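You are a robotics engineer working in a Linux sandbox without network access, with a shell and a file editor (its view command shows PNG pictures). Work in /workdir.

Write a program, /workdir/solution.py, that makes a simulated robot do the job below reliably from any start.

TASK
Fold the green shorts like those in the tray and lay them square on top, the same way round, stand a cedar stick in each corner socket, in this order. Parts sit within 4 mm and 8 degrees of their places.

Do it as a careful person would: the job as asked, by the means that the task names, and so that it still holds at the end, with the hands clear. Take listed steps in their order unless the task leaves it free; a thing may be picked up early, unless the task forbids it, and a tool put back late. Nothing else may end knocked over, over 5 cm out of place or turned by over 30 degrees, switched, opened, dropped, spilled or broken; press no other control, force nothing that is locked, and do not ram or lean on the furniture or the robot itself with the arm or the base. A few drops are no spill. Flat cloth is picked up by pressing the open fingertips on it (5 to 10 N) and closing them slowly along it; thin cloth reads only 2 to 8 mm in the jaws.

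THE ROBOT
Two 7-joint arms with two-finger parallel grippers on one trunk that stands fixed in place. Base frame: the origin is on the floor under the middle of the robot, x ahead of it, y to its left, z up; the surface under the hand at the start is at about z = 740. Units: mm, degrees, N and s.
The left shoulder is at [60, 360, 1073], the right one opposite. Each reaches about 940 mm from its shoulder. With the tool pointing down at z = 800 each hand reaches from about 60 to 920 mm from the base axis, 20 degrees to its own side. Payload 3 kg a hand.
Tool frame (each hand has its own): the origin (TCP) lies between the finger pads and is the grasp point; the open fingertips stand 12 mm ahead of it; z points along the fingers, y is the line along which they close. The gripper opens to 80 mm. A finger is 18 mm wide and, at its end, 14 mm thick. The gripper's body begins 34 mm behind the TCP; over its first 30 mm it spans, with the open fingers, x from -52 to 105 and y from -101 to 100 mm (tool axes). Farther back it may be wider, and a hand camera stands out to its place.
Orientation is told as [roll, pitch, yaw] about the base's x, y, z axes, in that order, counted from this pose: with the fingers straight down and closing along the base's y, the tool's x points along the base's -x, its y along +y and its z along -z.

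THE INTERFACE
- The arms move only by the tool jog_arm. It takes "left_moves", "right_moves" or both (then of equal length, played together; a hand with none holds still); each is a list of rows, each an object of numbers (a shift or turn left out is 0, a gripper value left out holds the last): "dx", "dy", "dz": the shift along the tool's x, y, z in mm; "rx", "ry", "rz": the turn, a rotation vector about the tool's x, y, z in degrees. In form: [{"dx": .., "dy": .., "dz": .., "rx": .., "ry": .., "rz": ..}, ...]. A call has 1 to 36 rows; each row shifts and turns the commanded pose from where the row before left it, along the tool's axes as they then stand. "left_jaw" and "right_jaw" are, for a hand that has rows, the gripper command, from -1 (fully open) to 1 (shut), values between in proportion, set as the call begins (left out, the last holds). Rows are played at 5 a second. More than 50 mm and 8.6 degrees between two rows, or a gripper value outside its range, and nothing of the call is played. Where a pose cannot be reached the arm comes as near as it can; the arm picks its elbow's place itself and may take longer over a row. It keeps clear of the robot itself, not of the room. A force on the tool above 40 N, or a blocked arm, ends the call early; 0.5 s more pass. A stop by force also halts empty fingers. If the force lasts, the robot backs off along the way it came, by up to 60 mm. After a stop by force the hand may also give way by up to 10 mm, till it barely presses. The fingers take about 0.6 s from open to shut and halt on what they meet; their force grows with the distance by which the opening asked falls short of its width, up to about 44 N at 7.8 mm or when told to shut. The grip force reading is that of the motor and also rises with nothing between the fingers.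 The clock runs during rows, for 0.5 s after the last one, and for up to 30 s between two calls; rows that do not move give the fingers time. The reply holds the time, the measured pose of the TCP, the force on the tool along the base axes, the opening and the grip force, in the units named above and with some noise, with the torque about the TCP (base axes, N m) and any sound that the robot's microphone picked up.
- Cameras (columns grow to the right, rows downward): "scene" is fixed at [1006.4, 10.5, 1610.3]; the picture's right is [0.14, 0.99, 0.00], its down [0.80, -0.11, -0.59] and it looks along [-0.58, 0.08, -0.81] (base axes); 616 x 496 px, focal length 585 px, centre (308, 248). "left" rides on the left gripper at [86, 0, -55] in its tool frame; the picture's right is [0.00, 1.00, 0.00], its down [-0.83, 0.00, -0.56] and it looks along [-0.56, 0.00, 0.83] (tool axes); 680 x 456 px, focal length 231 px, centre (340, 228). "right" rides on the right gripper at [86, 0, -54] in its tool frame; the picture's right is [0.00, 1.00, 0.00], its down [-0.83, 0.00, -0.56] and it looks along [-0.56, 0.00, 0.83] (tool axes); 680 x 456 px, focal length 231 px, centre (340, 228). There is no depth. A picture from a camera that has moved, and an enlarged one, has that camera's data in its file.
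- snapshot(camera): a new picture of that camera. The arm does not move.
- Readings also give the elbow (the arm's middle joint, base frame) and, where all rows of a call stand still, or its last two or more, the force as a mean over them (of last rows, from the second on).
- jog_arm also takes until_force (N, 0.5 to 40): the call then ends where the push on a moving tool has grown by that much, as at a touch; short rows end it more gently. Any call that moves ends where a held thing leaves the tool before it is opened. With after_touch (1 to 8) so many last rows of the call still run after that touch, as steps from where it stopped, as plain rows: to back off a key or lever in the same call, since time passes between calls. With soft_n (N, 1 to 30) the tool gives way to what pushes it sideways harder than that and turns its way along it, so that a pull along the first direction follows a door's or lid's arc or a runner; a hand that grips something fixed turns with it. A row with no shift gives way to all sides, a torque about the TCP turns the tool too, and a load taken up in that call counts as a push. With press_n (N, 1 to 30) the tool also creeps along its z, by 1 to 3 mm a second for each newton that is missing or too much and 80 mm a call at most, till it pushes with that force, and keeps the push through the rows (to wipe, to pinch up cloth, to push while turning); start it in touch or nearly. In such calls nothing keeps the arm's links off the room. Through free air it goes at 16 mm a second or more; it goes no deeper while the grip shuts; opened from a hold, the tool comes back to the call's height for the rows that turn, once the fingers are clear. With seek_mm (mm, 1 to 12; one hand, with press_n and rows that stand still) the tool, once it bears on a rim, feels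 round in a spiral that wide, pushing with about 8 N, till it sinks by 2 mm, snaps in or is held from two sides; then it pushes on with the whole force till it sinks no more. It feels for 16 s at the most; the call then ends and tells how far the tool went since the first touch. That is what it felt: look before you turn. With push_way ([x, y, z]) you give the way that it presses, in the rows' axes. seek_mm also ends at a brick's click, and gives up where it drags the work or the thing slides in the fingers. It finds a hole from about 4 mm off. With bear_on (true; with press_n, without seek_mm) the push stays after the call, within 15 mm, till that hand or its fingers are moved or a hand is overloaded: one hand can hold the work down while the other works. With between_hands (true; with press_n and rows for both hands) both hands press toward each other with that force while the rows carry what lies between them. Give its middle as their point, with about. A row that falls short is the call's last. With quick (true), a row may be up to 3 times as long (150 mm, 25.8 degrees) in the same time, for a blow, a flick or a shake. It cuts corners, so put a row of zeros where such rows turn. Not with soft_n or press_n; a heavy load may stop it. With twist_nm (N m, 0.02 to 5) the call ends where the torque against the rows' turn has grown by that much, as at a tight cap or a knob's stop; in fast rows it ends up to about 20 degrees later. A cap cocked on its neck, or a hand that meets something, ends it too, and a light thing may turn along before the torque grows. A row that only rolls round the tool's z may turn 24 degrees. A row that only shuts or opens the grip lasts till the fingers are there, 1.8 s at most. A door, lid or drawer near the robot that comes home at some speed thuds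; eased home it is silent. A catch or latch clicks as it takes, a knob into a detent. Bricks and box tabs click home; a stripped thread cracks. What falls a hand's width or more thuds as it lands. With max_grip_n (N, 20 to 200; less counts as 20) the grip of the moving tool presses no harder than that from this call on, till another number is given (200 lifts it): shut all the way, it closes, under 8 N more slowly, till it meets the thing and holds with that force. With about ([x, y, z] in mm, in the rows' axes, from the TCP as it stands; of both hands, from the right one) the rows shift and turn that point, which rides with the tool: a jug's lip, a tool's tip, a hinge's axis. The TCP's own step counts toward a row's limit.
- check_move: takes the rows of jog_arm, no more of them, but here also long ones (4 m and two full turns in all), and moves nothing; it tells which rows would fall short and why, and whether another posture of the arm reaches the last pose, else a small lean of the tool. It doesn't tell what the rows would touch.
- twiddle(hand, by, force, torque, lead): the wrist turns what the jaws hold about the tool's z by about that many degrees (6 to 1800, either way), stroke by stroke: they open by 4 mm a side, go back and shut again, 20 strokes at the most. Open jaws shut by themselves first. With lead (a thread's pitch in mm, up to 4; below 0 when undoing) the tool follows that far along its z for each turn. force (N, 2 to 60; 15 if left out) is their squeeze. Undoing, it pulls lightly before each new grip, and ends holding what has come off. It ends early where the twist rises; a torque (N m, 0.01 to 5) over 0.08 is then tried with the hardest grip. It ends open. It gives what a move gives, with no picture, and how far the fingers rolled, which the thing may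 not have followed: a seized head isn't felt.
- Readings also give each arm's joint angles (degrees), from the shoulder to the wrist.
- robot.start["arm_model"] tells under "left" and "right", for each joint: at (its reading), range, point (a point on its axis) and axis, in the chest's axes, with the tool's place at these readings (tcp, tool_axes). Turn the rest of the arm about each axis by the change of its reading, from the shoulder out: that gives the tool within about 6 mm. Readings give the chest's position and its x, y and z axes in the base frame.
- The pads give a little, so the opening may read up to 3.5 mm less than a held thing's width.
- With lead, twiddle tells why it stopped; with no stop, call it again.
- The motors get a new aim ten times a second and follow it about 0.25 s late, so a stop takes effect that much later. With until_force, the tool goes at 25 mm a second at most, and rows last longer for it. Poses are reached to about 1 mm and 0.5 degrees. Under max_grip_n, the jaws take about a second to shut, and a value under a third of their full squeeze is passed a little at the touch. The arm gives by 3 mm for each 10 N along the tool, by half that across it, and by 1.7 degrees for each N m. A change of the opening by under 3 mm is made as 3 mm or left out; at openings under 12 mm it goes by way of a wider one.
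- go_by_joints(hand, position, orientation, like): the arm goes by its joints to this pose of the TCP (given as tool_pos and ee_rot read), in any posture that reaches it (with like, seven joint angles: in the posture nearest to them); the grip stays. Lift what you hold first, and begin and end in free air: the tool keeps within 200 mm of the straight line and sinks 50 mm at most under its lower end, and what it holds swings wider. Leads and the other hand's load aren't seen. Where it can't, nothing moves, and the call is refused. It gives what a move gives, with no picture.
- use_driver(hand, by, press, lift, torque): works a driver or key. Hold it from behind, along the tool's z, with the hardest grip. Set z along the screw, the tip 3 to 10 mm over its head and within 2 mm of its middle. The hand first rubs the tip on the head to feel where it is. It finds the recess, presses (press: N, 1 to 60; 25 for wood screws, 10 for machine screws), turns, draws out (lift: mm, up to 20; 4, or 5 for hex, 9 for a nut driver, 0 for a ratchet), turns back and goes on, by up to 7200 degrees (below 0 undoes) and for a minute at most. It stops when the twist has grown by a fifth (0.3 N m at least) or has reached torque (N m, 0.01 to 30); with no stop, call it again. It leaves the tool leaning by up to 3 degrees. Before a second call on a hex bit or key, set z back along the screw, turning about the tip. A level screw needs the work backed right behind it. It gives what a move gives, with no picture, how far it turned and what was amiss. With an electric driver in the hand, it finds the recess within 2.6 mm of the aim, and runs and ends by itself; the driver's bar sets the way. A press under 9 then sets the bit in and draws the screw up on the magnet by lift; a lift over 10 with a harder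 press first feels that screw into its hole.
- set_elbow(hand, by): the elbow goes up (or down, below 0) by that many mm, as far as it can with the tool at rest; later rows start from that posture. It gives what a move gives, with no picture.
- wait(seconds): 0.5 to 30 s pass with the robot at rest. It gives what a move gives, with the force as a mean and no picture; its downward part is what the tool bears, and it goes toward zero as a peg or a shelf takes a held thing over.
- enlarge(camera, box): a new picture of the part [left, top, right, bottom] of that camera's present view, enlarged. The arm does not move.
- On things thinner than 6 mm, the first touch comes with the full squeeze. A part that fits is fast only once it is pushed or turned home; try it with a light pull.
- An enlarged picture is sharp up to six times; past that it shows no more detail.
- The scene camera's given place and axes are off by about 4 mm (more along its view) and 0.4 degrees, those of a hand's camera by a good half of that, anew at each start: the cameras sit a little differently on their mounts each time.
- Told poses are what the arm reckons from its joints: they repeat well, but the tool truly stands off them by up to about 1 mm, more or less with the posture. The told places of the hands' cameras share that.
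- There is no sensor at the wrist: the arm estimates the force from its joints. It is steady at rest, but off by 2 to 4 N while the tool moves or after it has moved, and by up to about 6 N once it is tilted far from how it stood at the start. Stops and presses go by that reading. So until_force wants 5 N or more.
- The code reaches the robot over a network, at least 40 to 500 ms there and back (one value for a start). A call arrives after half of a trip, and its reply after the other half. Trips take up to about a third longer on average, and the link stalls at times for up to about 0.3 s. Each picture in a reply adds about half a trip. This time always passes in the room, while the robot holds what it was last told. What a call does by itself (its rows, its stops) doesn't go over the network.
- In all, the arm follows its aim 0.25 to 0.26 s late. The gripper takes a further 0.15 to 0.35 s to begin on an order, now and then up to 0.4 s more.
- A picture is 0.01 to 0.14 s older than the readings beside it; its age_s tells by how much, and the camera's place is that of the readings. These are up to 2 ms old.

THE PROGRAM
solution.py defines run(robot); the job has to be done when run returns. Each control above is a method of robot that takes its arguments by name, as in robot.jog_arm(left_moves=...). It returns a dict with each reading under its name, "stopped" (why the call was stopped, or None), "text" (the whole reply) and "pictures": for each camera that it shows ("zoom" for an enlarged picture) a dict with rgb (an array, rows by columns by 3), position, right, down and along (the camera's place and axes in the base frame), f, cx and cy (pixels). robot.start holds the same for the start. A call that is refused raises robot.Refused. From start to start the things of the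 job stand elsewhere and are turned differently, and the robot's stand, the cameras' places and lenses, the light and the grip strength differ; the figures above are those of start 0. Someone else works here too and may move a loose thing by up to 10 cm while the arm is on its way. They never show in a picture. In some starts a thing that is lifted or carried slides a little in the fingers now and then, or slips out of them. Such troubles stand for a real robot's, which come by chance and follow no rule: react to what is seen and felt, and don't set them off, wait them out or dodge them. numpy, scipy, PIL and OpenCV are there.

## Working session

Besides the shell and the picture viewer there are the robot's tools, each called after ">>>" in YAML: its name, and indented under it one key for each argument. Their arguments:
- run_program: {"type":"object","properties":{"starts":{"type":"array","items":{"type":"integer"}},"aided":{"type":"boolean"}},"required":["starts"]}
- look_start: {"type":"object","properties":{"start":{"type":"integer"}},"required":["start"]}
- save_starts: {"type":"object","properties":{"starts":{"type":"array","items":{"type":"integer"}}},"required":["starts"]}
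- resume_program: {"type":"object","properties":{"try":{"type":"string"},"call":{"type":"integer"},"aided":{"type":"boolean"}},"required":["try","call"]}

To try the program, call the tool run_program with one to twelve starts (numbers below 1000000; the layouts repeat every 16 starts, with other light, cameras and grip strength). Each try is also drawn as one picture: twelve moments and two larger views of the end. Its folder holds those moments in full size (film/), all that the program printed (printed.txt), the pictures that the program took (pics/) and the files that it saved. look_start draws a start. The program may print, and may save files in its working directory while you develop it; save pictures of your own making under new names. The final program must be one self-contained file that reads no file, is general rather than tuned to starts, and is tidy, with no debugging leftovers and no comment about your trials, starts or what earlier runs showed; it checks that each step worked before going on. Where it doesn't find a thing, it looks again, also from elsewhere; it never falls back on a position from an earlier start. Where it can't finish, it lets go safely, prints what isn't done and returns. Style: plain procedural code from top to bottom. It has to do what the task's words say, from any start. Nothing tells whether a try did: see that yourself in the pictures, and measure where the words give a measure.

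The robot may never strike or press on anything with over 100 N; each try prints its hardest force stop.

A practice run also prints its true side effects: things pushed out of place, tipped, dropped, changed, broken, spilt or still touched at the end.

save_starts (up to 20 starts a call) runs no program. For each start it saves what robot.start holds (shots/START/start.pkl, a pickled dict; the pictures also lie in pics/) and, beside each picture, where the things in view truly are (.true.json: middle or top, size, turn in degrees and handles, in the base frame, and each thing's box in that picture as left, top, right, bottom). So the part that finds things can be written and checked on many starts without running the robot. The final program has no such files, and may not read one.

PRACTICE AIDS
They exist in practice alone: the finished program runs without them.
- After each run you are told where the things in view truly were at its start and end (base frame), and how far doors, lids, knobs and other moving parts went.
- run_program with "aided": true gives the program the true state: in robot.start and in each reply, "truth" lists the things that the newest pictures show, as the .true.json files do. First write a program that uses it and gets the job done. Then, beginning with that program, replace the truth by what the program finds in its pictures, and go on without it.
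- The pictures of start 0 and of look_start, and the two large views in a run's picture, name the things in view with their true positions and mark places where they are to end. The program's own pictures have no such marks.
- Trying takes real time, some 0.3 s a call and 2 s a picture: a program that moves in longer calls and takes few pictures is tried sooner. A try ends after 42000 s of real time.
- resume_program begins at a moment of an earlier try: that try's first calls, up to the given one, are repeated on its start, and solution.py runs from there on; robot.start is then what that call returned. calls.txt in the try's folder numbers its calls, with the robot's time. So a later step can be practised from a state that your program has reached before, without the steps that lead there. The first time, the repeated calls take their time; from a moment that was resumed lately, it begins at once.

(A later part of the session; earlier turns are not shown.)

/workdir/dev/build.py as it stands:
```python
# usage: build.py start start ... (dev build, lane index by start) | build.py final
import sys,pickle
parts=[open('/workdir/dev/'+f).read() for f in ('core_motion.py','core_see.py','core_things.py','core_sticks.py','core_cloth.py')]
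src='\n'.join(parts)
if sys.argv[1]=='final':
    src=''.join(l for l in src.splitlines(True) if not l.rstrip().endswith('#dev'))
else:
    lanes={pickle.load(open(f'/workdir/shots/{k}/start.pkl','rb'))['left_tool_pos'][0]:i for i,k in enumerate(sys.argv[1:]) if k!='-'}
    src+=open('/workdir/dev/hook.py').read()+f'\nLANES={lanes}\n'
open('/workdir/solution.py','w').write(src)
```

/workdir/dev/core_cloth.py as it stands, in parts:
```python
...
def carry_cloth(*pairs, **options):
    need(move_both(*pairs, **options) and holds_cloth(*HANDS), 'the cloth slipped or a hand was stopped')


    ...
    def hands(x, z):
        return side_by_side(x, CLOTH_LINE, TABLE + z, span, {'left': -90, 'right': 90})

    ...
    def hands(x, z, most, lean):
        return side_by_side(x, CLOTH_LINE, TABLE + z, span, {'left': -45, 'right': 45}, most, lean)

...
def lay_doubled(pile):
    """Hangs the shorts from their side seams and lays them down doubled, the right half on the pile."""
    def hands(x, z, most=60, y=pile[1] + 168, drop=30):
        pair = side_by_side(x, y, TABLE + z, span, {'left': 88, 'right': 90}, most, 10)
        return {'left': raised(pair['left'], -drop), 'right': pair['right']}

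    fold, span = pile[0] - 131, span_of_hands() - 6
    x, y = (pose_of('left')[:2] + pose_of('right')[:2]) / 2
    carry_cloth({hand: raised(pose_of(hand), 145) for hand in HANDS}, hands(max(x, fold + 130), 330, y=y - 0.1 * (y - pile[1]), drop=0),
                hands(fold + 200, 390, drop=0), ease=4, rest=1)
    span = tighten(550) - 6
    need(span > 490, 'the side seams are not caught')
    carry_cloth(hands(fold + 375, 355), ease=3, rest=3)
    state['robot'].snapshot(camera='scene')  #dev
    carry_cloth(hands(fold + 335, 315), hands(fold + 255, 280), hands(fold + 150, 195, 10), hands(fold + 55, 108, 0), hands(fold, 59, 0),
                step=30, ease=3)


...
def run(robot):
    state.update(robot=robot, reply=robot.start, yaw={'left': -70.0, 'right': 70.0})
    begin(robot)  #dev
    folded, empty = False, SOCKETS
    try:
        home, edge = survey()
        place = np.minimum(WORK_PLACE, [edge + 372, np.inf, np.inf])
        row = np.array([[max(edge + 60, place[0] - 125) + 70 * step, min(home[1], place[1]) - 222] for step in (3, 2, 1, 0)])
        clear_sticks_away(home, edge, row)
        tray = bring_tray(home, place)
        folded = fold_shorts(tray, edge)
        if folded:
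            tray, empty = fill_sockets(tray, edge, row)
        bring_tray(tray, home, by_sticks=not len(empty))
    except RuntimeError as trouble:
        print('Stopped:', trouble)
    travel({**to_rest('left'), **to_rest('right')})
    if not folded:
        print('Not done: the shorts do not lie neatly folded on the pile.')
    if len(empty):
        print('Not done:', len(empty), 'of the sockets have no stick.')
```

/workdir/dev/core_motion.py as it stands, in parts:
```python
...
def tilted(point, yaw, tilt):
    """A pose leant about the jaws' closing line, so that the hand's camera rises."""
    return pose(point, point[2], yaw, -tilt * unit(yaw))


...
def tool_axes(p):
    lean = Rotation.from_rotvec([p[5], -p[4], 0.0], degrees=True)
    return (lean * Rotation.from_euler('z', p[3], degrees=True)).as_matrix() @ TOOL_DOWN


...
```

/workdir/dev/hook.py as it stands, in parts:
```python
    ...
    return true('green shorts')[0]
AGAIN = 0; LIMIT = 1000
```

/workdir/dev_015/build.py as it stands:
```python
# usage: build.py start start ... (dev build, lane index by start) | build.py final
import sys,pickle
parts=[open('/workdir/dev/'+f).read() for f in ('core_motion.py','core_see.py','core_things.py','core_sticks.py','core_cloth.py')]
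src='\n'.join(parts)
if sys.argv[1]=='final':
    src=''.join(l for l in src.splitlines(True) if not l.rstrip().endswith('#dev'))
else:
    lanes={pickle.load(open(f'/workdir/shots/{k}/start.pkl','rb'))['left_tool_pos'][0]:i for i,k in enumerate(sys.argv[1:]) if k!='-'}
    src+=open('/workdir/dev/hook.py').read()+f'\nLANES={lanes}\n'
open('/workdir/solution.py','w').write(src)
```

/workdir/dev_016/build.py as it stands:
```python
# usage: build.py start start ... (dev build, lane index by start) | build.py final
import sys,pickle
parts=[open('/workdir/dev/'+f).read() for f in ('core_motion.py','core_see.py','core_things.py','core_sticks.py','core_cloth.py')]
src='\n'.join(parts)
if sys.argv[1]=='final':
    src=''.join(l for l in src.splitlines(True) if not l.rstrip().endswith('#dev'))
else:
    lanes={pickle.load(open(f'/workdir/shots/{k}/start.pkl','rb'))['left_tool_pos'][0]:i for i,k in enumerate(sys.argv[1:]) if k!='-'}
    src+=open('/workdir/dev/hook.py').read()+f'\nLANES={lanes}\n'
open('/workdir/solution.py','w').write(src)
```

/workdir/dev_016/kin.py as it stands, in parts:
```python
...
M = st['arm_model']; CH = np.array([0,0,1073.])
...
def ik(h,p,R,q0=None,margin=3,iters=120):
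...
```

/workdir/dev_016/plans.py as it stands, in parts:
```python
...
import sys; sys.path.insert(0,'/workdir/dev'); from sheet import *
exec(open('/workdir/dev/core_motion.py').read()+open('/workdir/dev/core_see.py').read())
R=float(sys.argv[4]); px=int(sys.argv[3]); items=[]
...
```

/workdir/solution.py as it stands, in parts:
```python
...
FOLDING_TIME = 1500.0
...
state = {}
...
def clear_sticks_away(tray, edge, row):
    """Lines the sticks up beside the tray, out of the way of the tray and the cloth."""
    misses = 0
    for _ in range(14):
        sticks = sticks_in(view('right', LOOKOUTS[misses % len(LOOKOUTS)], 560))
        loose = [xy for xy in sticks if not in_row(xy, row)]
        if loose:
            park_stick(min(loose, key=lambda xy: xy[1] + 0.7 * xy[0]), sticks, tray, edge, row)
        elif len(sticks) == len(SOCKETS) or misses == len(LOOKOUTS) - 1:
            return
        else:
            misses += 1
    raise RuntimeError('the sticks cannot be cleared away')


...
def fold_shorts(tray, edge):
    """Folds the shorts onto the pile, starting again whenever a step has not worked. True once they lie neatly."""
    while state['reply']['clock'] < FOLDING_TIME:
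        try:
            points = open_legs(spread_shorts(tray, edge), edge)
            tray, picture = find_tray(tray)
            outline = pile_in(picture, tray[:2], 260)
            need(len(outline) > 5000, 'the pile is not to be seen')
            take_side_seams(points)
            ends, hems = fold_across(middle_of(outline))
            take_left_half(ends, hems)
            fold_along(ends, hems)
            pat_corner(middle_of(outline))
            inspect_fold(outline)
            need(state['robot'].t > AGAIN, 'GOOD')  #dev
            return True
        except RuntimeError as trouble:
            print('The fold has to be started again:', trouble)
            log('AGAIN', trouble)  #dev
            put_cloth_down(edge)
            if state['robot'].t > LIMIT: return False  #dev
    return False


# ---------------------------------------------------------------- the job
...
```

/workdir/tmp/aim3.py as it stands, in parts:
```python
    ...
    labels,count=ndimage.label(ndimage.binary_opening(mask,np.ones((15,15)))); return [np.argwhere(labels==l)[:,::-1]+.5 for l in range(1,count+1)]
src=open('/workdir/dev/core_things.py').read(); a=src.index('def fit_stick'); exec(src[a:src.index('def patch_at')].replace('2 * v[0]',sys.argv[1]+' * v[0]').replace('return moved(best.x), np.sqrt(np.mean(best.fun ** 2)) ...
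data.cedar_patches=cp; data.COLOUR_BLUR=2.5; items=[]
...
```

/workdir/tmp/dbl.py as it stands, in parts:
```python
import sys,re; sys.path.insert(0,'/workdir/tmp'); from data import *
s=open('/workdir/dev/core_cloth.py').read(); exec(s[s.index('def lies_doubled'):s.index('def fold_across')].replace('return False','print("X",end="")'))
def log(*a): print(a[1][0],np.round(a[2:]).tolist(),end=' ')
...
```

```bash
cd /workdir && python - <<'E'
import sys; sys.path.insert(0,'dev')
import kin,numpy as np
exec(open('dev/core_motion.py').read())
print(kin.M['right']['range'])
for x in (650,620,600,585):
  for y in (-388,-340,-435):
    out=[]
    for z in (872,837,800):
        p=tilted([x-178,y,z],180,14)
        q,e,a=kin.ik('right',p[:3],tool_axes(p),[-49, 11, 31, 155, -62, 2, -136]); out.append((q.round().astype(int).tolist(),round(e,1),round(a,1)))
    print(x,y,*out)
E
```

```text
[[-164.0, 164.0], [-99.0, 99.0], [-164.0, 164.0], [6.0, 174.0], [-164.0, 164.0], [-33.0, 179.0], [-209.0, 119.0]]
650 -388 ([-104, 4, 95, 162, -20, 5, -170], np.float64(0.1), np.float64(0.0)) ([-51, 11, 34, 156, -58, 2, -140], np.float64(0.0), np.float64(0.0)) ([-37, 19, 18, 148, -87, 1, -113], np.float64(0.0), np.float64(0.0))
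650 -340 ([-63, -2, 68, 162, 7, 4, -182], np.float64(0.1), np.float64(0.0)) ([-43, 11, 33, 156, -63, 4, -128], np.float64(0.0), np.float64(0.0)) ([-32, 19, 21, 148, -89, 3, -104], np.float64(0.0), np.float64(0.0))
650 -435 ([-101, 7, 84, 160, -23, 6, -175], np.float64(0.1), np.float64(0.0)) ([-60, 12, 38, 156, -52, 2, -152], np.float64(0.0), np.float64(0.0)) ([-44, 20, 18, 149, -81, 0, -126], np.float64(0.0), np.float64(0.0))
620 -388 ([-121, 10, 104, 164, -49, 8, -149], np.float64(0.0), np.float64(0.0)) ([-50, 8, 32, 161, -62, -1, -137], np.float64(0.1), np.float64(0.0)) ([-37, 17, 17, 150, -101, 0, -100], np.float64(0.0), np.float64(0.0))
620 -340 ([-22, -5, 29, 168, 13, 3, -186], np.float64(0.0), np.float64(0.0)) ([-42, 7, 31, 160, -68, 1, -124], np.float64(0.0), np.float64(0.0)) ([-33, 17, 20, 151, -101, 3, -93], np.float64(0.0), np.float64(0.0))
620 -435 ([-124, 10, 101, 164, -40, 7, -164], np.float64(0.0), np.float64(0.0)) ([-63, 9, 38, 161, -53, -1, -152], np.float64(0.0), np.float64(0.0)) ([-42, 18, 14, 150, -96, -2, -112], np.float64(0.0), np.float64(0.0))
600 -388 ([15, -8, -25, 171, -17, 3, -173], np.float64(0.0), np.float64(0.0)) ([-49, 5, 29, 163, -67, -3, -134], np.float64(0.1), np.float64(0.0)) ([-40, 16, 19, 152, -111, 0, -92], np.float64(0.0), np.float64(0.0))
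600 -340 ([5, -7, -6, 171, -15, 3, -166], np.float64(0.0), np.float64(0.0)) ([-41, 5, 29, 162, -73, -1, -119], np.float64(0.1), np.float64(0.0)) ([-34, 16, 22, 153, -108, 2, -86], np.float64(0.0), np.float64(0.0))
600 -435 ([-128, 16, 100, 165, -59, 11, -152], np.float64(0.0), np.float64(0.0)) ([-65, 6, 39, 164, -55, -3, -152], np.float64(0.1), np.float64(0.0)) ([-45, 17, 16, 150, -108, -2, -102], np.float64(0.0), np.float64(0.0))
585 -388 ([31, -11, -50, 170, -48, 5, -152], np.float64(0.0), np.float64(0.0)) ([-48, 4, 26, 164, -73, -4, -129], np.float64(0.1), np.float64(0.0)) ([-43, 16, 22, 153, -117, 0, -86], np.float64(0.0), np.float64(0.0))
585 -340 ([26, -10, -35, 171, -46, 5, -144], np.float64(0.0), np.float64(0.0)) ([-41, 4, 28, 163, -79, -2, -114], np.float64(0.0), np.float64(0.0)) ([-36, 15, 23, 154, -114, 3, -80], np.float64(0.0), np.float64(0.0))
585 -435 ([-130, 23, 99, 166, -70, 16, -145], np.float64(0.0), np.float64(0.0)) ([-67, 5, 39, 166, -57, -4, -152], np.float64(0.1), np.float64(0.0)) ([-49, 17, 19, 151, -116, -2, -95], np.float64(0.0), np.float64(0.0))
```

```bash
cd /workdir && cat > dev/ed.py <<'E'
M,V,T,S,C='dev/core_motion.py','dev/core_see.py','dev/core_things.py','dev/core_sticks.py','dev/core_cloth.py'
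def sub(f,a,b):
    s=open(f).read(); assert s.count(a)==1,(f,a,s.count(a))
    open(f,'w').write(s.replace(a,b))
E
python - <<'E'
exec(open('dev/ed.py').read())
sub(C,"def hands(x, z, most=60, y=pile[1] + 168, drop=30):","def hands(x, z, most=60, lean=10, y=pile[1] + 167, drop=30):")
sub(C,"{'left': 88, 'right': 90}, most, 10)","{'left': 88, 'right': 90}, most, lean)")
sub(C,"hands(fold + 375, 355)","hands(fold + 375, 355, lean=24)")
sub(C,"""    carry_cloth(hands(fold + 335, 315), hands(fold + 255, 280), hands(fold + 150, 195, 10), hands(fold + 55, 108, 0), hands(fold, 59, 0),
                step=30, ease=3)""","""    carry_cloth(hands(fold + 335, 315, lean=14), hands(fold + 255, 280), hands(fold + 150, 195, 10), hands(fold + 55, 108, 0),
                hands(fold, 59, 0), step=30, ease=3)""")
sub(C,"edge + 372","edge + 386")
sub('dev/hook.py','LIMIT = 1000','LIMIT = 900')
E
python dev/build.py 9 && python tmp/f10.py 9 12 2>&1 | cut -c1-220
```

```text
start 9
 .survey .find_tray .run .park_stic .run .park_stic .run .park_stic .run .park_stic .run .find_tray .slide_tra .find_tray .pick_up_s .take_firs .take_seco .lay_by_co .spread_sh .open_legs .find_tray .take_side .lay_doubl
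 .take_left   BYJOINTS right [611.  74. 795.] [  32.   45.    6.   98.   -3.   28. -105.]
 .fold_alon .pat_corne .run .find_tray .fill_sock .socket_st .find_tray .fill_sock .socket_st .find_tray .fill_sock .socket_st .find_tray .fill_sock .socket_st .find_tray   BYJOINTS right [ 658. -222. 1127.] [-127.  -44.
 .slide_tra   BYJOINTS left [422. -82. 878.] [106.  36. -57. 120.  42.  47.  23.]
 .find_tray .run524.0
start 12
 .survey .find_tray .run .park_stic .run .park_stic .run .park_stic .run .park_stic .run .find_tray .slide_tra .find_tray .pick_up_s .take_firs .take_seco .lay_by_co .spread_sh .open_legs .find_tray .take_side .lay_doubl
 .slide_tra .find_tray .run495.0
```

```bash
cd /workdir && python - <<'E'
exec(open('dev/ed.py').read())
sub(C,"    while state['reply']['clock'] < FOLDING_TIME:\n","    for _ in range(14):\n")
sub(C,"return False  #dev\n    return False","return False  #dev\n        if state['reply']['clock'] > FOLDING_TIME:\n            break\n    return False")
E
python dev/build.py 9 && python -c "import ast;ast.parse(open('solution.py').read())"
```

```text
(no output)
```

>>> run_program:
  starts: [9,25,6,12,24,1,5,13,14,10,3,27]
  aided: true

```text
start 9: the program ran to its end; ended at 1102 s after 427 calls; force stops 0; side effects: none; picture: runs/019_start9/film.png
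truly, at the start (base frame, mm): green shorts middle [463.0, 287.0, 765.0], its own corners (two of the hem, then the upper outer ends) [[503.0, 216.0, 741.0], [488.0, 356.0, 741.0], [463.0, 325.0, 773.0], [481.0, 288.0, 750.0]], the middle of its top edge [485.0, 395.0, 751.0], 25% lying open; cedar stick middle [282.0, -164.0, 771.0], turned -129.0 degrees; cedar stick middle [252.0, -71.0, 771.0], turned -87.0 degrees; cedar stick middle [262.0, 116.0, 771.0], turned -14.0 degrees; cedar stick middle [236.0, -267.0, 771.0], turned 46.0 degrees; folded blue shorts middle [536.0, -148.0, 770.0], turned -89.0 degrees; folded beige shorts middle [520.0, -159.0, 754.0], turned -91.0 degrees; storage tray middle [535.0, -150.0, 758.0], turned -90.0 degrees
truly, at the end (base frame, mm): green shorts middle [519.0, -121.0, 790.0], its own corners (two of the hem, then the upper outer ends) [[558.0, -309.0, 783.0], [586.0, -305.0, 787.0], [657.0, -165.0, 784.0], [661.0, -160.0, 807.0]], the middle of its top edge [658.0, 18.0, 792.0], 29% lying open; cedar stick middle [711.0, -306.0, 777.0], turned 89.0 degrees; cedar stick middle [353.0, -300.0, 777.0], turned -180.0 degrees; cedar stick middle [355.0, 7.0, 777.0], turned -90.0 degrees; cedar stick middle [712.0, 1.0, 777.0], turned -1.0 degrees; folded blue shorts middle [534.0, -148.0, 770.0], turned -90.0 degrees; storage tray middle [533.0, -150.0, 758.0], turned -91.0 degrees; folded beige shorts middle [518.0, -160.0, 754.0], turned -91.0 degrees
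The fold has to be started again: the shorts do not fall open
The fold has to be started again: the side seams are not caught
The fold has to be started again: the first corner is bunched

start 25: the program ran to its end; ended at 1002 s after 396 calls; force stops 2, the hardest at 72 N; side effects: none; picture: runs/019_start25/film.png
truly, at the start (base frame, mm): green shorts middle [463.0, 287.0, 765.0], its own corners (two of the hem, then the upper outer ends) [[503.0, 216.0, 741.0], [488.0, 356.0, 741.0], [463.0, 325.0, 773.0], [481.0, 288.0, 750.0]], the middle of its top edge [485.0, 395.0, 751.0], 25% lying open; cedar stick middle [282.0, -164.0, 771.0], turned -129.0 degrees; cedar stick middle [252.0, -71.0, 771.0], turned -87.0 degrees; cedar stick middle [262.0, 116.0, 771.0], turned -14.0 degrees; cedar stick middle [236.0, -267.0, 771.0], turned 46.0 degrees; folded blue shorts middle [536.0, -148.0, 770.0], turned -89.0 degrees; folded beige shorts middle [520.0, -159.0, 754.0], turned -91.0 degrees; storage tray middle [535.0, -150.0, 758.0], turned -90.0 degrees
truly, at the end (base frame, mm): green shorts middle [589.0, 251.0, 773.0], its own corners (two of the hem, then the upper outer ends) [[623.0, 151.0, 746.0], [684.0, 183.0, 754.0], [656.0, 196.0, 755.0], [493.0, 209.0, 742.0]], the middle of its top edge [496.0, 205.0, 746.0], 20% lying open; cedar stick middle [617.0, -460.0, 771.0], turned 0.0 degrees; cedar stick middle [548.0, -456.0, 771.0], turned 90.0 degrees; cedar stick middle [475.0, -462.0, 771.0], turned 90.0 degrees; cedar stick middle [688.0, -457.0, 771.0], turned -90.0 degrees; folded blue shorts middle [542.0, -147.0, 770.0], turned -89.0 degrees; storage tray middle [539.0, -149.0, 758.0], turned -90.0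 degrees; folded beige shorts middle [526.0, -158.0, 754.0], turned -91.0 degrees
The fold has to be started again: the shorts do not fall open
The fold has to be started again: the shorts do not fall open
The fold has to be started again: the cloth slipped or a hand was stopped
The fold has to be started again: the first corner is bunched
The fold has to be started again: the shorts do not lie square on the pile
missed take_first_corner left
The fold has to be started again: the shorts do not fall open
Not done: the shorts do not lie neatly folded on the pile.
Not done: 4 of the sockets have no stick.

start 6: the program ran to its end; ended at 993 s after 390 calls; force stops 1, the hardest at 40 N; side effects: none; picture: runs/019_start6/film.png
truly, at the start (base frame, mm): green shorts middle [744.0, 178.0, 765.0], its own corners (two of the hem, then the upper outer ends) [[739.0, 97.0, 741.0], [803.0, 223.0, 741.0], [765.0, 211.0, 773.0], [760.0, 170.0, 750.0]], the middle of its top edge [821.0, 257.0, 751.0], 25% lying open; cedar stick middle [514.0, -158.0, 771.0], turned -68.0 degrees; cedar stick middle [526.0, -476.0, 771.0], turned -129.0 degrees; cedar stick middle [543.0, -237.0, 771.0], turned 85.0 degrees; cedar stick middle [542.0, -392.0, 771.0], turned 163.0 degrees; folded blue shorts middle [786.0, -298.0, 770.0], turned -89.0 degrees; folded beige shorts middle [770.0, -309.0, 754.0], turned -91.0 degrees; storage tray middle [785.0, -300.0, 758.0], turned -90.0 degrees
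truly, at the end (base frame, mm): green shorts middle [764.0, -276.0, 789.0], its own corners (two of the hem, then the upper outer ends) [[762.0, -465.0, 785.0], [829.0, -440.0, 787.0], [910.0, -316.0, 790.0], [905.0, -322.0, 805.0]], the middle of its top edge [905.0, -136.0, 795.0], 31% lying open; cedar stick middle [525.0, -521.0, 771.0], turned 0.0 degrees; cedar stick middle [736.0, -523.0, 771.0], turned -180.0 degrees; cedar stick middle [596.0, -523.0, 771.0], turned 0.0 degrees; cedar stick middle [665.0, -522.0, 771.0], turned 90.0 degrees; folded blue shorts middle [783.0, -299.0, 770.0], turned -89.0 degrees; folded beige shorts middle [768.0, -310.0, 754.0], turned -91.0 degrees; storage tray middle [783.0, -301.0, 758.0], turned -90.0 degrees
The fold has to be started again: the shorts do not fall open
The fold has to be started again: the shorts do not fall open
The fold has to be started again: the shorts do not lie flat
The fold has to be started again: the first corner is bunched
The fold has to be started again: the shorts do not lie square on the pile
Not done: the shorts do not lie neatly folded on the pile.
Not done: 4 of the sockets have no stick.

start 12: the program ran to its end; ended at 962 s after 399 calls; force stops 1, the hardest at 40 N; side effects: none; picture: runs/019_start12/film.png
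truly, at the start (base frame, mm): green shorts middle [681.0, 309.0, 765.0], its own corners (two of the hem, then the upper outer ends) [[699.0, 230.0, 741.0], [724.0, 369.0, 741.0], [692.0, 346.0, 773.0], [699.0, 306.0, 750.0]], the middle of its top edge [732.0, 407.0, 751.0], 25% lying open; cedar stick middle [536.0, -179.0, 771.0], turned -34.0 degrees; cedar stick middle [495.0, -247.0, 771.0], turned 117.0 degrees; cedar stick middle [534.0, -57.0, 771.0], turned 56.0 degrees; cedar stick middle [490.0, 107.0, 771.0], turned 56.0 degrees; folded blue shorts middle [786.0, -98.0, 770.0], turned -89.0 degrees; folded beige shorts middle [770.0, -109.0, 754.0], turned -91.0 degrees; storage tray middle [785.0, -100.0, 758.0], turned -90.0 degrees
truly, at the end (base frame, mm): green shorts middle [675.0, 268.0, 773.0], its own corners (two of the hem, then the upper outer ends) [[667.0, 321.0, 741.0], [734.0, 202.0, 741.0], [670.0, 183.0, 809.0], [736.0, 175.0, 757.0]], the middle of its top edge [732.0, 193.0, 786.0], 19% lying open; cedar stick middle [664.0, -459.0, 771.0], turned 0.0 degrees; cedar stick middle [735.0, -458.0, 771.0], turned -180.0 degrees; cedar stick middle [595.0, -459.0, 771.0], turned 90.0 degrees; cedar stick middle [524.0, -459.0, 771.0], turned 90.0 degrees; folded blue shorts middle [790.0, -100.0, 770.0], turned -90.0 degrees; folded beige shorts middle [774.0, -111.0, 754.0], turned -91.0 degrees; storage tray middle [788.0, -102.0, 758.0], turned -90.0 degrees
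The fold has to be started again: the first corner is bunched
The fold has to be started again: the shorts do not fall open
The fold has to be started again: the shorts do not fall open
The fold has to be started again: the shorts do not lie flat
The fold has to be started again: the first corner is bunched
The fold has to be started again: a hand cannot get to the cloth
The fold has to be started again: the shorts do not fall open
Not done: the shorts do not lie neatly folded on the pile.
Not done: 4 of the sockets have no stick.

start 24: the program ran to its end; ended at 882 s after 402 calls; force stops 1, the hardest at 40 N; side effects: none; picture: runs/019_start24/film.png
truly, at the start (base frame, mm): green shorts middle [745.0, 306.0, 765.0], its own corners (two of the hem, then the upper outer ends) [[739.0, 225.0, 741.0], [804.0, 350.0, 741.0], [766.0, 339.0, 773.0], [760.0, 298.0, 750.0]], the middle of its top edge [823.0, 384.0, 751.0], 25% lying open; cedar stick middle [513.0, -78.0, 771.0], turned 128.0 degrees; cedar stick middle [545.0, -208.0, 771.0], turned 169.0 degrees; cedar stick middle [580.0, 101.0, 771.0], turned -113.0 degrees; cedar stick middle [539.0, -133.0, 771.0], turned 112.0 degrees; folded blue shorts middle [786.0, -198.0, 770.0], turned -89.0 degrees; folded beige shorts middle [770.0, -209.0, 754.0], turned -91.0 degrees; storage tray middle [785.0, -200.0, 758.0], turned -90.0 degrees
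truly, at the end (base frame, mm): green shorts middle [770.0, -181.0, 790.0], its own corners (two of the hem, then the upper outer ends) [[822.0, -354.0, 786.0], [806.0, -361.0, 802.0], [912.0, -213.0, 818.0], [912.0, -220.0, 792.0]], the middle of its top edge [921.0, -41.0, 786.0], 30% lying open; cedar stick middle [608.0, -356.0, 777.0], turned -90.0 degrees; cedar stick middle [962.0, -50.0, 777.0], turned 180.0 degrees; cedar stick middle [608.0, -49.0, 777.0], turned 0.0 degrees; cedar stick middle [964.0, -359.0, 777.0], turned -90.0 degrees; folded blue shorts middle [786.0, -202.0, 770.0], turned -89.0 degrees; folded beige shorts middle [770.0, -213.0, 754.0], turned -91.0 degrees; storage tray middle [785.0, -204.0, 758.0], turned -90.0 degrees
The fold has to be started again: the first corner is bunched
missed open_legs left
The fold has to be started again: the shorts do not lie square on the pile

start 1: the program ran to its end; ended at 483 s after 233 calls; force stops 0; side effects: none; picture: runs/019_start1/film.png
truly, at the start (base frame, mm): green shorts middle [729.0, 333.0, 765.0], its own corners (two of the hem, then the upper outer ends) [[779.0, 269.0, 741.0], [744.0, 406.0, 741.0], [723.0, 371.0, 773.0], [747.0, 337.0, 750.0]], the middle of its top edge [735.0, 443.0, 751.0], 25% lying open; cedar stick middle [458.0, -45.0, 771.0], turned -158.0 degrees; cedar stick middle [485.0, -179.0, 771.0], turned -23.0 degrees; cedar stick middle [454.0, -109.0, 771.0], turned 21.0 degrees; cedar stick middle [472.0, -314.0, 771.0], turned 139.0 degrees; folded blue shorts middle [736.0, -148.0, 770.0], turned -89.0 degrees; folded beige shorts middle [720.0, -159.0, 754.0], turned -91.0 degrees; storage tray middle [735.0,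 -150.0, 758.0], turned -90.0 degrees
truly, at the end (base frame, mm): green shorts middle [724.0, -130.0, 790.0], its own corners (two of the hem, then the upper outer ends) [[776.0, -299.0, 782.0], [789.0, -298.0, 794.0], [869.0, -178.0, 798.0], [856.0, -153.0, 784.0]], the middle of its top edge [872.0, 5.0, 793.0], 31% lying open; cedar stick middle [558.0, 2.0, 777.0], turned 0.0 degrees; cedar stick middle [913.0, -309.0, 777.0], turned 0.0 degrees; cedar stick middle [557.0, -305.0, 777.0], turned 180.0 degrees; cedar stick middle [915.0, -1.0, 777.0], turned -90.0 degrees; folded blue shorts middle [736.0, -152.0, 770.0], turned -90.0 degrees; folded beige shorts middle [720.0, -163.0, 754.0], turned -91.0 degrees; storage tray middle [735.0, -154.0, 758.0], turned -90.0 degrees

start 5: the program ran to its end; ended at 769 s after 334 calls; force stops 2, the hardest at 40 N; side effects: none; picture: runs/019_start5/film.png
truly, at the start (base frame, mm): green shorts middle [621.0, 341.0, 765.0], its own corners (two of the hem, then the upper outer ends) [[640.0, 262.0, 741.0], [664.0, 401.0, 741.0], [632.0, 378.0, 773.0], [639.0, 338.0, 750.0]], the middle of its top edge [672.0, 439.0, 751.0], 25% lying open; cedar stick middle [404.0, -62.0, 771.0], turned -96.0 degrees; cedar stick middle [423.0, -200.0, 771.0], turned 123.0 degrees; cedar stick middle [511.0, 68.0, 771.0], turned 6.0 degrees; cedar stick middle [446.0, -334.0, 771.0], turned 35.0 degrees; folded blue shorts middle [686.0, -198.0, 770.0], turned -89.0 degrees; folded beige shorts middle [670.0, -209.0, 754.0], turned -91.0 degrees; storage tray middle [685.0, -200.0, 758.0], turned -90.0 degrees
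truly, at the end (base frame, mm): green shorts middle [671.0, -176.0, 790.0], its own corners (two of the hem, then the upper outer ends) [[722.0, -351.0, 785.0], [717.0, -327.0, 800.0], [821.0, -207.0, 803.0], [807.0, -214.0, 798.0]], the middle of its top edge [814.0, -36.0, 780.0], 30% lying open; cedar stick middle [506.0, -355.0, 777.0], turned 0.0 degrees; cedar stick middle [863.0, -357.0, 777.0], turned 180.0 degrees; cedar stick middle [506.0, -48.0, 777.0], turned 180.0 degrees; cedar stick middle [863.0, -49.0, 777.0], turned 180.0 degrees; folded blue shorts middle [685.0, -201.0, 770.0], turned -89.0 degrees; folded beige shorts middle [669.0, -212.0, 754.0], turned -91.0 degrees; storage tray middle [683.0, -203.0, 758.0], turned -90.0 degrees
The fold has to be started again: the cloth slipped from a hand

start 13: the program ran to its end; ended at 600 s after 266 calls; force stops 0; side effects: none; picture: runs/019_start13/film.png
truly, at the start (base frame, mm): green shorts middle [679.0, 252.0, 765.0], its own corners (two of the hem, then the upper outer ends) [[729.0, 188.0, 741.0], [693.0, 325.0, 741.0], [673.0, 290.0, 773.0], [697.0, 256.0, 750.0]], the middle of its top edge [685.0, 362.0, 751.0], 25% lying open; cedar stick middle [443.0, -135.0, 771.0], turned -89.0 degrees; cedar stick middle [484.0, 31.0, 771.0], turned -141.0 degrees; cedar stick middle [469.0, -237.0, 771.0], turned 16.0 degrees; cedar stick middle [483.0, -293.0, 771.0], turned -176.0 degrees; folded blue shorts middle [736.0, -248.0, 770.0], turned -89.0 degrees; folded beige shorts middle [720.0, -259.0, 754.0], turned -91.0 degrees; storage tray middle [735.0, -250.0, 758.0], turned -90.0 degrees
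truly, at the end (base frame, mm): green shorts middle [723.0, -227.0, 789.0], its own corners (two of the hem, then the upper outer ends) [[788.0, -405.0, 790.0], [751.0, -416.0, 775.0], [866.0, -274.0, 803.0], [868.0, -256.0, 788.0]], the middle of its top edge [878.0, -93.0, 792.0], 31% lying open; cedar stick middle [557.0, -406.0, 777.0], turned 0.0 degrees; cedar stick middle [557.0, -99.0, 777.0], turned 0.0 degrees; cedar stick middle [912.0, -404.0, 777.0], turned -180.0 degrees; cedar stick middle [913.0, -98.0, 777.0], turned -180.0 degrees; folded blue shorts middle [735.0, -249.0, 770.0], turned -89.0 degrees; folded beige shorts middle [720.0, -260.0, 754.0], turned -91.0 degrees; storage tray middle [734.0, -251.0, 758.0], turned -90.0 degrees

start 14: the program ran to its end; ended at 699 s after 308 calls; force stops 0; side effects: none; picture: runs/019_start14/film.png
truly, at the start (base frame, mm): green shorts middle [569.0, 223.0, 765.0], its own corners (two of the hem, then the upper outer ends) [[581.0, 142.0, 741.0], [617.0, 279.0, 741.0], [583.0, 259.0, 773.0], [586.0, 218.0, 750.0]], the middle of its top edge [628.0, 316.0, 751.0], 25% lying open; cedar stick middle [447.0, -145.0, 771.0], turned 115.0 degrees; cedar stick middle [392.0, -155.0, 771.0], turned 10.0 degrees; cedar stick middle [451.0, -231.0, 771.0], turned -74.0 degrees; cedar stick middle [428.0, -301.0, 771.0], turned -135.0 degrees; folded blue shorts middle [686.0, -298.0, 770.0], turned -89.0 degrees; folded beige shorts middle [670.0, -309.0, 754.0], turned -91.0 degrees; storage tray middle [685.0, -300.0, 758.0], turned -90.0 degrees
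truly, at the end (base frame, mm): green shorts middle [671.0, -268.0, 790.0], its own corners (two of the hem, then the upper outer ends) [[741.0, -441.0, 790.0], [736.0, -439.0, 796.0], [811.0, -305.0, 816.0], [802.0, -290.0, 796.0]], the middle of its top edge [809.0, -123.0, 786.0], 30% lying open; cedar stick middle [506.0, -146.0, 777.0], turned -90.0 degrees; cedar stick middle [864.0, -452.0, 777.0], turned -180.0 degrees; cedar stick middle [766.0, -487.0, 754.0], turned 90.0 degrees; cedar stick middle [862.0, -145.0, 777.0], turned 0.0 degrees; folded blue shorts middle [685.0, -297.0, 770.0], turned -89.0 degrees; folded beige shorts middle [669.0, -308.0, 754.0], turned -90.0 degrees; storage tray middle [684.0, -299.0, 758.0], turned -90.0 degrees
Not done: 1 of the sockets have no stick.

start 10: the program ran to its end; ended at 802 s after 351 calls; force stops 0; side effects: none; picture: runs/019_start10/film.png
truly, at the start (base frame, mm): green shorts middle [623.0, 313.0, 765.0], its own corners (two of the hem, then the upper outer ends) [[670.0, 246.0, 741.0], [641.0, 384.0, 741.0], [619.0, 351.0, 773.0], [641.0, 316.0, 750.0]], the middle of its top edge [634.0, 423.0, 751.0], 25% lying open; cedar stick middle [354.0, -73.0, 771.0], turned 155.0 degrees; cedar stick middle [398.0, -181.0, 771.0], turned 17.0 degrees; cedar stick middle [371.0, -325.0, 771.0], turned 37.0 degrees; cedar stick middle [383.0, -127.0, 771.0], turned -107.0 degrees; folded blue shorts middle [636.0, -198.0, 770.0], turned -89.0 degrees; folded beige shorts middle [620.0, -209.0, 754.0], turned -91.0 degrees; storage tray middle [635.0, -200.0, 758.0], turned -90.0 degrees
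truly, at the end (base frame, mm): green shorts middle [614.0, -187.0, 790.0], its own corners (two of the hem, then the upper outer ends) [[695.0, -361.0, 785.0], [643.0, -374.0, 776.0], [756.0, -228.0, 799.0], [745.0, -222.0, 789.0]], the middle of its top edge [752.0, -46.0, 788.0], 30% lying open; cedar stick middle [458.0, -51.0, 777.0], turned 90.0 degrees; cedar stick middle [816.0, -54.0, 777.0], turned 89.0 degrees; cedar stick middle [456.0, -357.0, 777.0], turned -90.0 degrees; cedar stick middle [816.0, -362.0, 777.0], turned 180.0 degrees; folded blue shorts middle [637.0, -205.0, 770.0], turned -90.0 degrees; folded beige shorts middle [621.0, -216.0, 754.0], turned -91.0 degrees; storage tray middle [637.0, -207.0, 758.0], turned -90.0 degrees
The fold has to be started again: the cloth slipped from a hand

start 3: the program ran to its end; ended at 1035 s after 386 calls; force stops 3, the hardest at 40 N; side effects: none; picture: runs/019_start3/film.png
truly, at the start (base frame, mm): green shorts middle [689.0, 146.0, 765.0], its own corners (two of the hem, then the upper outer ends) [[697.0, 65.0, 741.0], [740.0, 199.0, 741.0], [705.0, 181.0, 773.0], [706.0, 140.0, 750.0]], the middle of its top edge [753.0, 236.0, 751.0], 25% lying open; cedar stick middle [588.0, 4.0, 771.0], turned 108.0 degrees; cedar stick middle [444.0, -179.0, 771.0], turned -70.0 degrees; cedar stick middle [477.0, -462.0, 771.0], turned 144.0 degrees; cedar stick middle [498.0, -401.0, 771.0], turned -67.0 degrees; folded blue shorts middle [736.0, -298.0, 770.0], turned -89.0 degrees; folded beige shorts middle [720.0, -309.0, 754.0], turned -91.0 degrees; storage tray middle [735.0, -300.0, 758.0], turned -90.0 degrees
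truly, at the end (base frame, mm): green shorts middle [646.0, 205.0, 784.0], its own corners (two of the hem, then the upper outer ends) [[599.0, 233.0, 742.0], [741.0, 260.0, 751.0], [537.0, 279.0, 741.0], [637.0, 247.0, 828.0]], the middle of its top edge [553.0, 205.0, 807.0], 14% lying open; cedar stick middle [527.0, -520.0, 771.0], turned -180.0 degrees; cedar stick middle [597.0, -520.0, 771.0], turned 0.0 degrees; cedar stick middle [736.0, -523.0, 771.0], turned 90.0 degrees; cedar stick middle [665.0, -522.0, 771.0], turned 0.0 degrees; folded blue shorts middle [733.0, -296.0, 770.0], turned -89.0 degrees; folded beige shorts middle [718.0, -307.0, 754.0], turned -90.0 degrees; storage tray middle [733.0, -298.0, 758.0], turned -90.0 degrees
The fold has to be started again: the shorts do not fall open
The fold has to be started again: the first corner is bunched
The fold has to be started again: the cloth slipped from a hand
The fold has to be started again: the shorts do not lie flat
The fold has to be started again: the shorts do not fall open
Not done: the shorts do not lie neatly folded on the pile.
Not done: 4 of the sockets have no stick.

start 27: the program ran to its end; ended at 534 s after 234 calls; force stops 0; side effects: none; picture: runs/019_start27/film.png
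truly, at the start (base frame, mm): green shorts middle [556.0, 377.0, 765.0], its own corners (two of the hem, then the upper outer ends) [[611.0, 317.0, 741.0], [565.0, 450.0, 741.0], [547.0, 414.0, 773.0], [573.0, 382.0, 750.0]], the middle of its top edge [553.0, 487.0, 751.0], 25% lying open; cedar stick middle [308.0, -240.0, 771.0], turned 68.0 degrees; cedar stick middle [409.0, 78.0, 771.0], turned -10.0 degrees; cedar stick middle [332.0, -163.0, 771.0], turned -84.0 degrees; cedar stick middle [301.0, -25.0, 771.0], turned 142.0 degrees; folded blue shorts middle [586.0, -148.0, 770.0], turned -89.0 degrees; folded beige shorts middle [570.0, -159.0, 754.0], turned -91.0 degrees; storage tray middle [585.0, -150.0, 758.0], turned -90.0 degrees
truly, at the end (base frame, mm): green shorts middle [573.0, -125.0, 789.0], its own corners (two of the hem, then the upper outer ends) [[631.0, -296.0, 780.0], [632.0, -298.0, 812.0], [712.0, -172.0, 812.0], [709.0, -162.0, 789.0]], the middle of its top edge [719.0, 11.0, 791.0], 30% lying open; cedar stick middle [766.0, 1.0, 777.0], turned -1.0 degrees; cedar stick middle [406.0, 4.0, 777.0], turned -90.0 degrees; cedar stick middle [763.0, -307.0, 777.0], turned -90.0 degrees; cedar stick middle [407.0, -304.0, 777.0], turned 90.0 degrees; folded blue shorts middle [586.0, -150.0, 770.0], turned -90.0 degrees; storage tray middle [585.0, -152.0, 758.0], turned -90.0 degrees; folded beige shorts middle [570.0, -161.0, 754.0], turned -91.0 degrees
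```

```bash
cd /workdir; python dev/story.py runs/019_start{9,25,27,10,5,14,1,13,3,6,12,24}; grep -h "passed its limit" runs/019_start*/log.txt | sed -E 's/t=[0-9.]+ jog_arm//; s/q\[[^]]*\]//g; s/\.[0-9]([],])/\1/g; s/the force on the tool passed its limit//' | cut -c1-260
```

```text
9: 0(7.2) 1(H20:2.6) 2(H48:4.1) sp606 wa272,159 2(H28:5.2) sp604 wa263,148 2(H27:3.8) sp604 wa262,149 X not fall open
    0(6.1) 1(H34:4.1) 2(H27:6.4) sp604 wa417,82 2(H27:5.2) sp605 wa344,140 W(W34:6.7 W31:3.5) sp316 ar193 S(7.5 4.3) sp491 X are not caught
    1(H113:7.0) X corner is bunched
    1(H28:3.8) 2(H33:3.8) sp604 wa363,175 W(W22:4.3 W32:6.7) ar204 S(3.8 3.5) sp524 db8,248,244,250,176,188 take_left_half(3.5) take_left_half(4.9) NEAT3,16,-1,14,22,0
25: 0(9.9) 1(H20:4.6) 2(H23:7.7) 2(H33:8.7) 2(W35:4.3) sp605 wa241,137 2(H31:8.7) X not fall open
    1(W48:6.0) 2(H31:5.3) sp595 sp604 wa220,145 X not fall open
    0(3.8) X hand was stopped
    1(W25:8.8) X corner is bunched
    1(H12:5.3) 2(H19:6.6) sp602 wa356,160 W(W25:5.5 W29:5.7) sp328 ar211 S(4.3 2.9) sp535 db8,250,248,254,184,190 take_left_half(6.4) take_left_half(4.1) NEAT6,26,-6,2,28,53 X on the pile
    0(3.6) 1(H183:0.0) 1(H178:2.7) X not fall open
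27: 0(8.2) 1(H28:3.6) 2(H43:4.8) sp605 wa363,176 W(W24:6.8 W26:6.1) ar212 S(3.8 2.7) sp526 sp532 db6,256,249,254,192,198 take_left_half(2.9) take_left_half(3.6) NEAT4,13,2,9,13,13
10: 1(H30:4.2) 2(H37:7.4) 2(H21:8.4) 2(H38:8.0) sp604 wa357,163 W(W29:5.2 W28:5.2) ar209 S(5.4 4.2) sp531 X from a hand
    1(W13:4.0) 2(H43:5.0) sp604 wa367,169 W(W30:6.0 W24:7.6) ar196 S(4.0 5.0) sp531 db2,240,230,242,184,198 take_left_half(2.8) take_left_half(5.2) NEAT19,20,-11,8,22,82
5: 0(8.3) 1(H26:4.0) 2(H11:7.9) 2(H26:8.6) 2(H16:6.5) sp604 wa365,159 W(W27:4.7 W29:4.3) ar206 S(3.2 5.4) X from a hand
    1(H21:4.3) 2(H56:10.1) 2(H27:10.4) 2(H21:6.1) sp606 wa372,177 W(W26:4.3 W23:7.6) ar208 S(7.2 8.6) sp535 db6,256,252,256,182,188 take_left_half(16.6) take_left_half(4.3) NEAT8,10,10,14,22,0
14: 0(9.7) 1(H22:5.9) 2(H58:7.0) sp601 wa330,173 W(W28:5.1 W6:7.3) sp301 ar200 S(4.8 4.8) sp533 sp536 db2,256,242,248,190,194 take_left_half(3.3) take_left_half(5.3) NEAT5,-2,1,18,26,39
1: 0(8.1) 1(H17:4.6) 2(H36:3.5) sp603 wa358,180 W(W30:5.1 W21:5.1) ar203 S(3.2 2.5) sp526 sp531 db6,258,248,254,186,194 take_left_half(7.6) take_left_half(2.5) NEAT6,12,8,8,14,5
13: 0(8.6) 1(H20:3.7) 2(H31:11.4) 2(H24:10.8) sp604 wa445,81 2(H33:3.7) sp604 wa340,173 W(W18:6.6 W28:4.0) sp311 ar197 S(2.4 2.4) sp525 db8,268,254,264,188,192 take_left_half(2.6) take_left_half(7.7) NEAT1,18,11,10,18,0
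3: 0(7.2) 1(H25:3.2) 2(W27:4.6) sp587 wa18,149 X not fall open
    1(H21:10.1) X corner is bunched
    1(H30:3.8) 2(H2:7.5) sp604 wa93,128 2(W24:4.9) sp605 wa209,137 2(H25:3.2) sp604 wa365,191 W(W11:4.1 W25:5.5) ar196 S(4.6 4.1) X from a hand
    1(H70:7.0) 2(H20:4.1) sp605 wa351,163 W(W8:6.4 W23:5.8) sp322 ar164 X not lie flat
    0(4.1) 1(W20:14.5) 2(H23:5.8) sp604 wa174,139 2(H20:4.6) sp603 wa185,142 X not fall open
6: 0(6.8) 1(H23:21.8) 2(H46:7.1) 2(H23:7.8) 2(H23:8.5) X not fall open
    1(H51:6.5) 2(H37:7.5) 2(H34:7.8) X not fall open
    1(H24:5.4) 2(H55:8.5) 2(W47:6.8) sp604 wa697,97 2(H13:4.4) sp604 wa372,193 W(W26:4.8 W22:6.8) ar185 X not lie flat
    0(4.4) 1(H26:9.5) X corner is bunched
    1(H26:3.7) 2(H38:4.4) sp605 wa360,180 W(W26:5.4 W24:8.2) ar198 S(4.8 2.7) sp536 db12,254,250,256,180,194 take_left_half(2.4) take_left_half(2.4) NEAT30,24,-4,8,30,2 X on the pile
12: 0(7.2) 1(H15:7.5) X corner is bunched
    1(W16:7.2) X not fall open
    1(H31:4.8) X not fall open
    1(H17:4.8) 2(H17:8.4) sp604 wa357,190 W(W23:9.0 W30:3.3) sp329 sp332 ar188 X not lie flat
    0(3.9) 1(H23:8.1) X corner is bunched
    1(H32:5.1) 2(H20:3.3) sp606 wa360,176 W(W27:5.4 W28:4.8) ar190 S(4.5 2.7) sp532 db8,252,239,252,190,184 take_left_half(3.9) X to the cloth
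    0(5.7) 1(W23:5.1) X not fall open
24: 0(7.7) 1(H17:6.7) X corner is bunched
    1(H17:3.6) 2(W26:4.8) sp604 wa194,115 2(H17:4.1) sp603 wa360,172 W(W21:7.7 W28:7.0) W(W21:6.2) ar195 S(2.6 4.3) sp531 sp533 db10,254,252,256,190,188 take_left_half(2.9) take_left_half(4.3) NEAT10,22,2,4,24,0 X on the pile
    0(8.2) 1(H28:3.4) 2(H27:3.6) sp605 wa355,179 W(W31:6.7 W26:3.6) ar195 S(2.9 3.1) sp514 sp527 sp533 db12,264,251,258,188,188 take_left_half(2.9) take_left_half(3.6) NEAT8,15,6,7,17,0
104  <pinch_take_first_corner> {'press_n': 7, 'max_grip_n': 100, 'left_jaw': 1.0} | L[5] [581, 251, 752] [-0, 0, -106] F[-0, -0, 0] w7.2  STOP stopped in row 1 (left hand):  at 40 N (th
202  <pinch_take_left_half> {'press_n': 7, 'right_jaw': -0.15} | R[4] [697, 229, 755] [-0, 35, -144] F[0, 0, 0] w46.3  STOP stopped in row 4 (right hand):  at 40 N (t
347  <pinch_take_first_corner> {} | L[4] [453, -242, 794] [0, -0, -110] F[0, -0, 3] w56.8  STOP stopped in row 4 (left hand):  at 58 N (th
352  <pinch_take_first_corner> {} | L[4] [455, -247, 795] [4, -0, -110] F[-2, -0, 3] w75.3  STOP stopped in row 4 (left hand):  at 72 N (th
82  <pinch_take_first_corner> {'press_n': 7, 'max_grip_n': 100, 'left_jaw': 1.0} | L[5] [597, 273, 752] [0, 0, -86] F[-0, -1, 0] w3.2  STOP stopped in row 1 (left hand):  at 40 N (th
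275  <pinch_take_second_corner> {'press_n': 7, 'right_jaw': -0.3} | R[4] [544, 334, 755] [0, -30, 72] F[-0, -1, 1] w52.5  STOP stopped in row 3 (right hand):  at 40 N (t
321  <pinch_take_first_corner> {'press_n': 7, 'max_grip_n': 100, 'left_jaw': 1.0} | L[5] [444, 360, 752] [0, 0, 57] F[0, 0, 0] w14.5  STOP stopped in row 1 (left hand):  at 40 N (th
233  <pinch_take_left_half> {'press_n': 7, 'right_jaw': -0.15} | R[4] [687, 243, 755] [-0, 36, -143] F[-0, -1, 1] w45.7  STOP stopped in row 3 (right hand):  at 40 N (t
234  <pinch_take_left_half> {'press_n': 7, 'max_grip_n': 100, 'right_jaw': 1.0} | R[5] [687, 243, 755] [0, 36, -143] F[0, 0, -0] w16.6  STOP stopped in row 1 (right hand):  at 40 N (t
82  <pinch_take_first_corner> {'press_n': 7, 'max_grip_n': 100, 'left_jaw': 1.0} | L[5] [660, 269, 752] [-0, 0, -83] F[-0, -0, 1] w21.8  STOP stopped in row 1 (left hand):  at 40 N (th
```

```bash
cd /workdir && cat dev/packs.py; python dev/sheet.py tmp/a.png 4 400 inspect_fold runs/019_start{9,25,27,10,5,14,1,13,3,6,12,24}
```

```text
# usage: packs.py out cols px tag:i rundirs : overhead views of the packet with the blue outline (cyan) and the true pile box (white)
import sys; sys.path.insert(0,'/workdir/tmp'); from data import *
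px=int(sys.argv[3]); items=[]; R=215
for d in sys.argv[5:]:
  ft=pics(d,'find_tray')
  for tg in sys.argv[4].split(','):
    t,i=tg.split(':'); ps=pics(d,t)
    if not -len(ps)<=int(i)<len(ps): continue
    p=ps[int(i)]; b=[f for f in ft if f['name'].split()[1]<p['name'].split()[1]][-1]
    B=pile_in(b,WORK_PLACE[:2],260); c=(B.min(0)+B.max(0))/2; cell=2*R/px
    im=np.ascontiguousarray(overhead(p,790,c,R,cell)[0][:px,:px]); P=cloth_in(p,c,260,790)-c
    m=np.zeros((px,px),np.uint8); ij=((B-c+R)/cell).astype(int); m[ij[:,0],ij[:,1]]=1; m=cv2.morphologyEx(m,cv2.MORPH_CLOSE,np.ones((5,5)))
    cv2.drawContours(im,cv2.findContours(m,0,2)[0],-1,(0,255,255),1)
    cv2.rectangle(im,(int((R-158.5)/cell),int((R-139)/cell)),(int((R+158.5)/cell),int((R+139)/cell)),(255,255,255),1)
    g=T(p,'green shorts')
    for g in g:
        for q,col in zip(g['own_corners']+[g['neck']],[(255,0,0)]*2+[(0,80,255)]*2+[(255,255,0)]): cv2.circle(im,(int((q[1]-c[1]+R)/cell),int((q[0]-c[0]+R)/cell)),3,col,-1)
    print(p['name'],'blue',np.ptp(B,axis=0),'green',P.min(0),P.max(0),np.ptp(P,axis=0),g and g.get('size'))
    items.append((im,p['name']))
sheet(sys.argv[1],int(sys.argv[2]),px,items)
```

View /workdir/tmp/a.png

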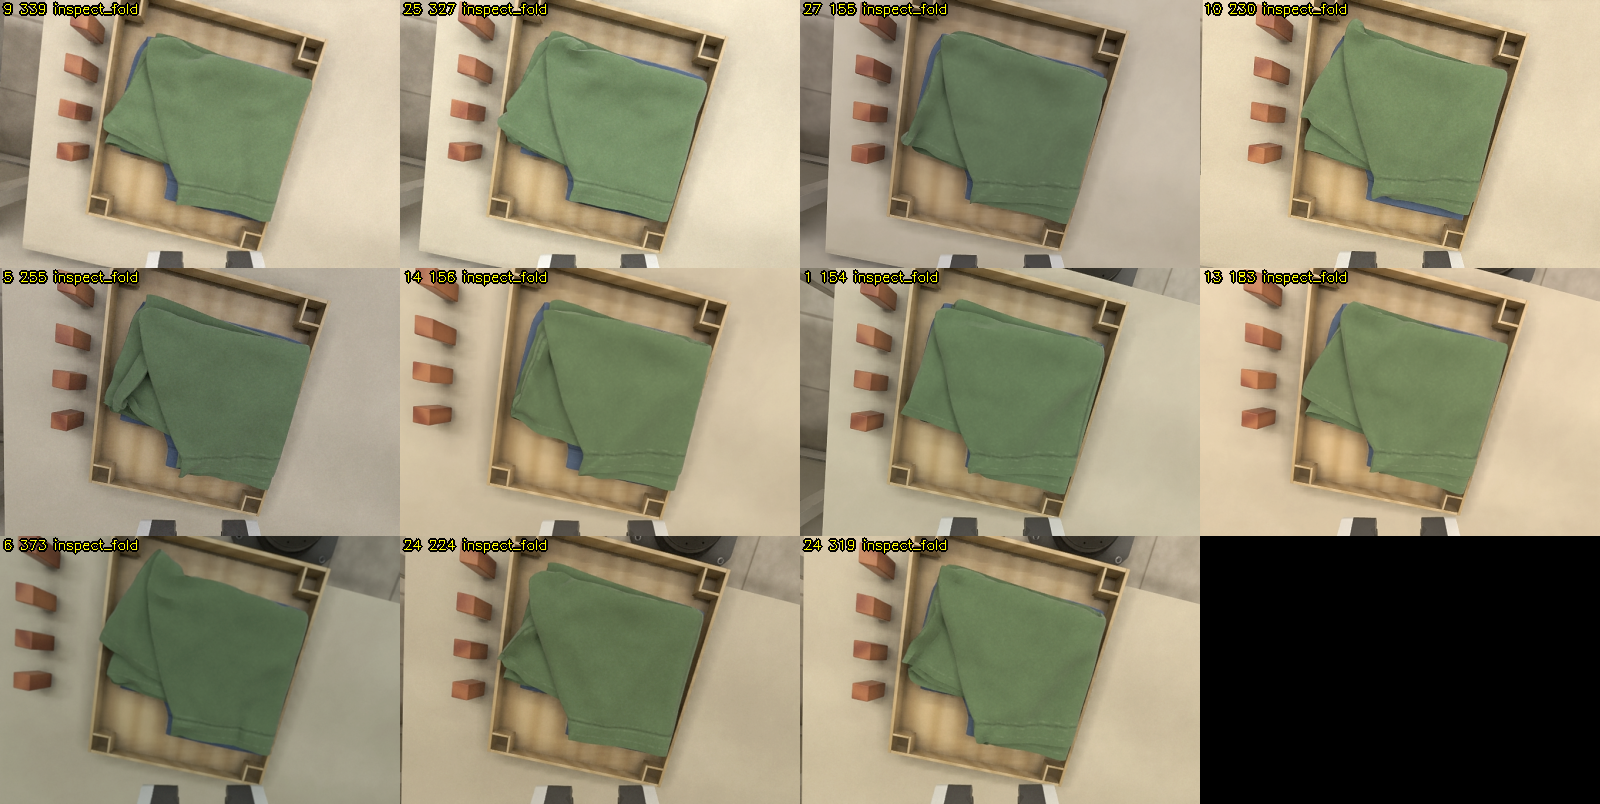

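```bash
cd /workdir; python dev/sheet.py tmp/a.png 6 330 take_first_corner runs/019_start{9,25,27,10,5,14,1,13,3,6,12,24}
```

```text
(no output)
```

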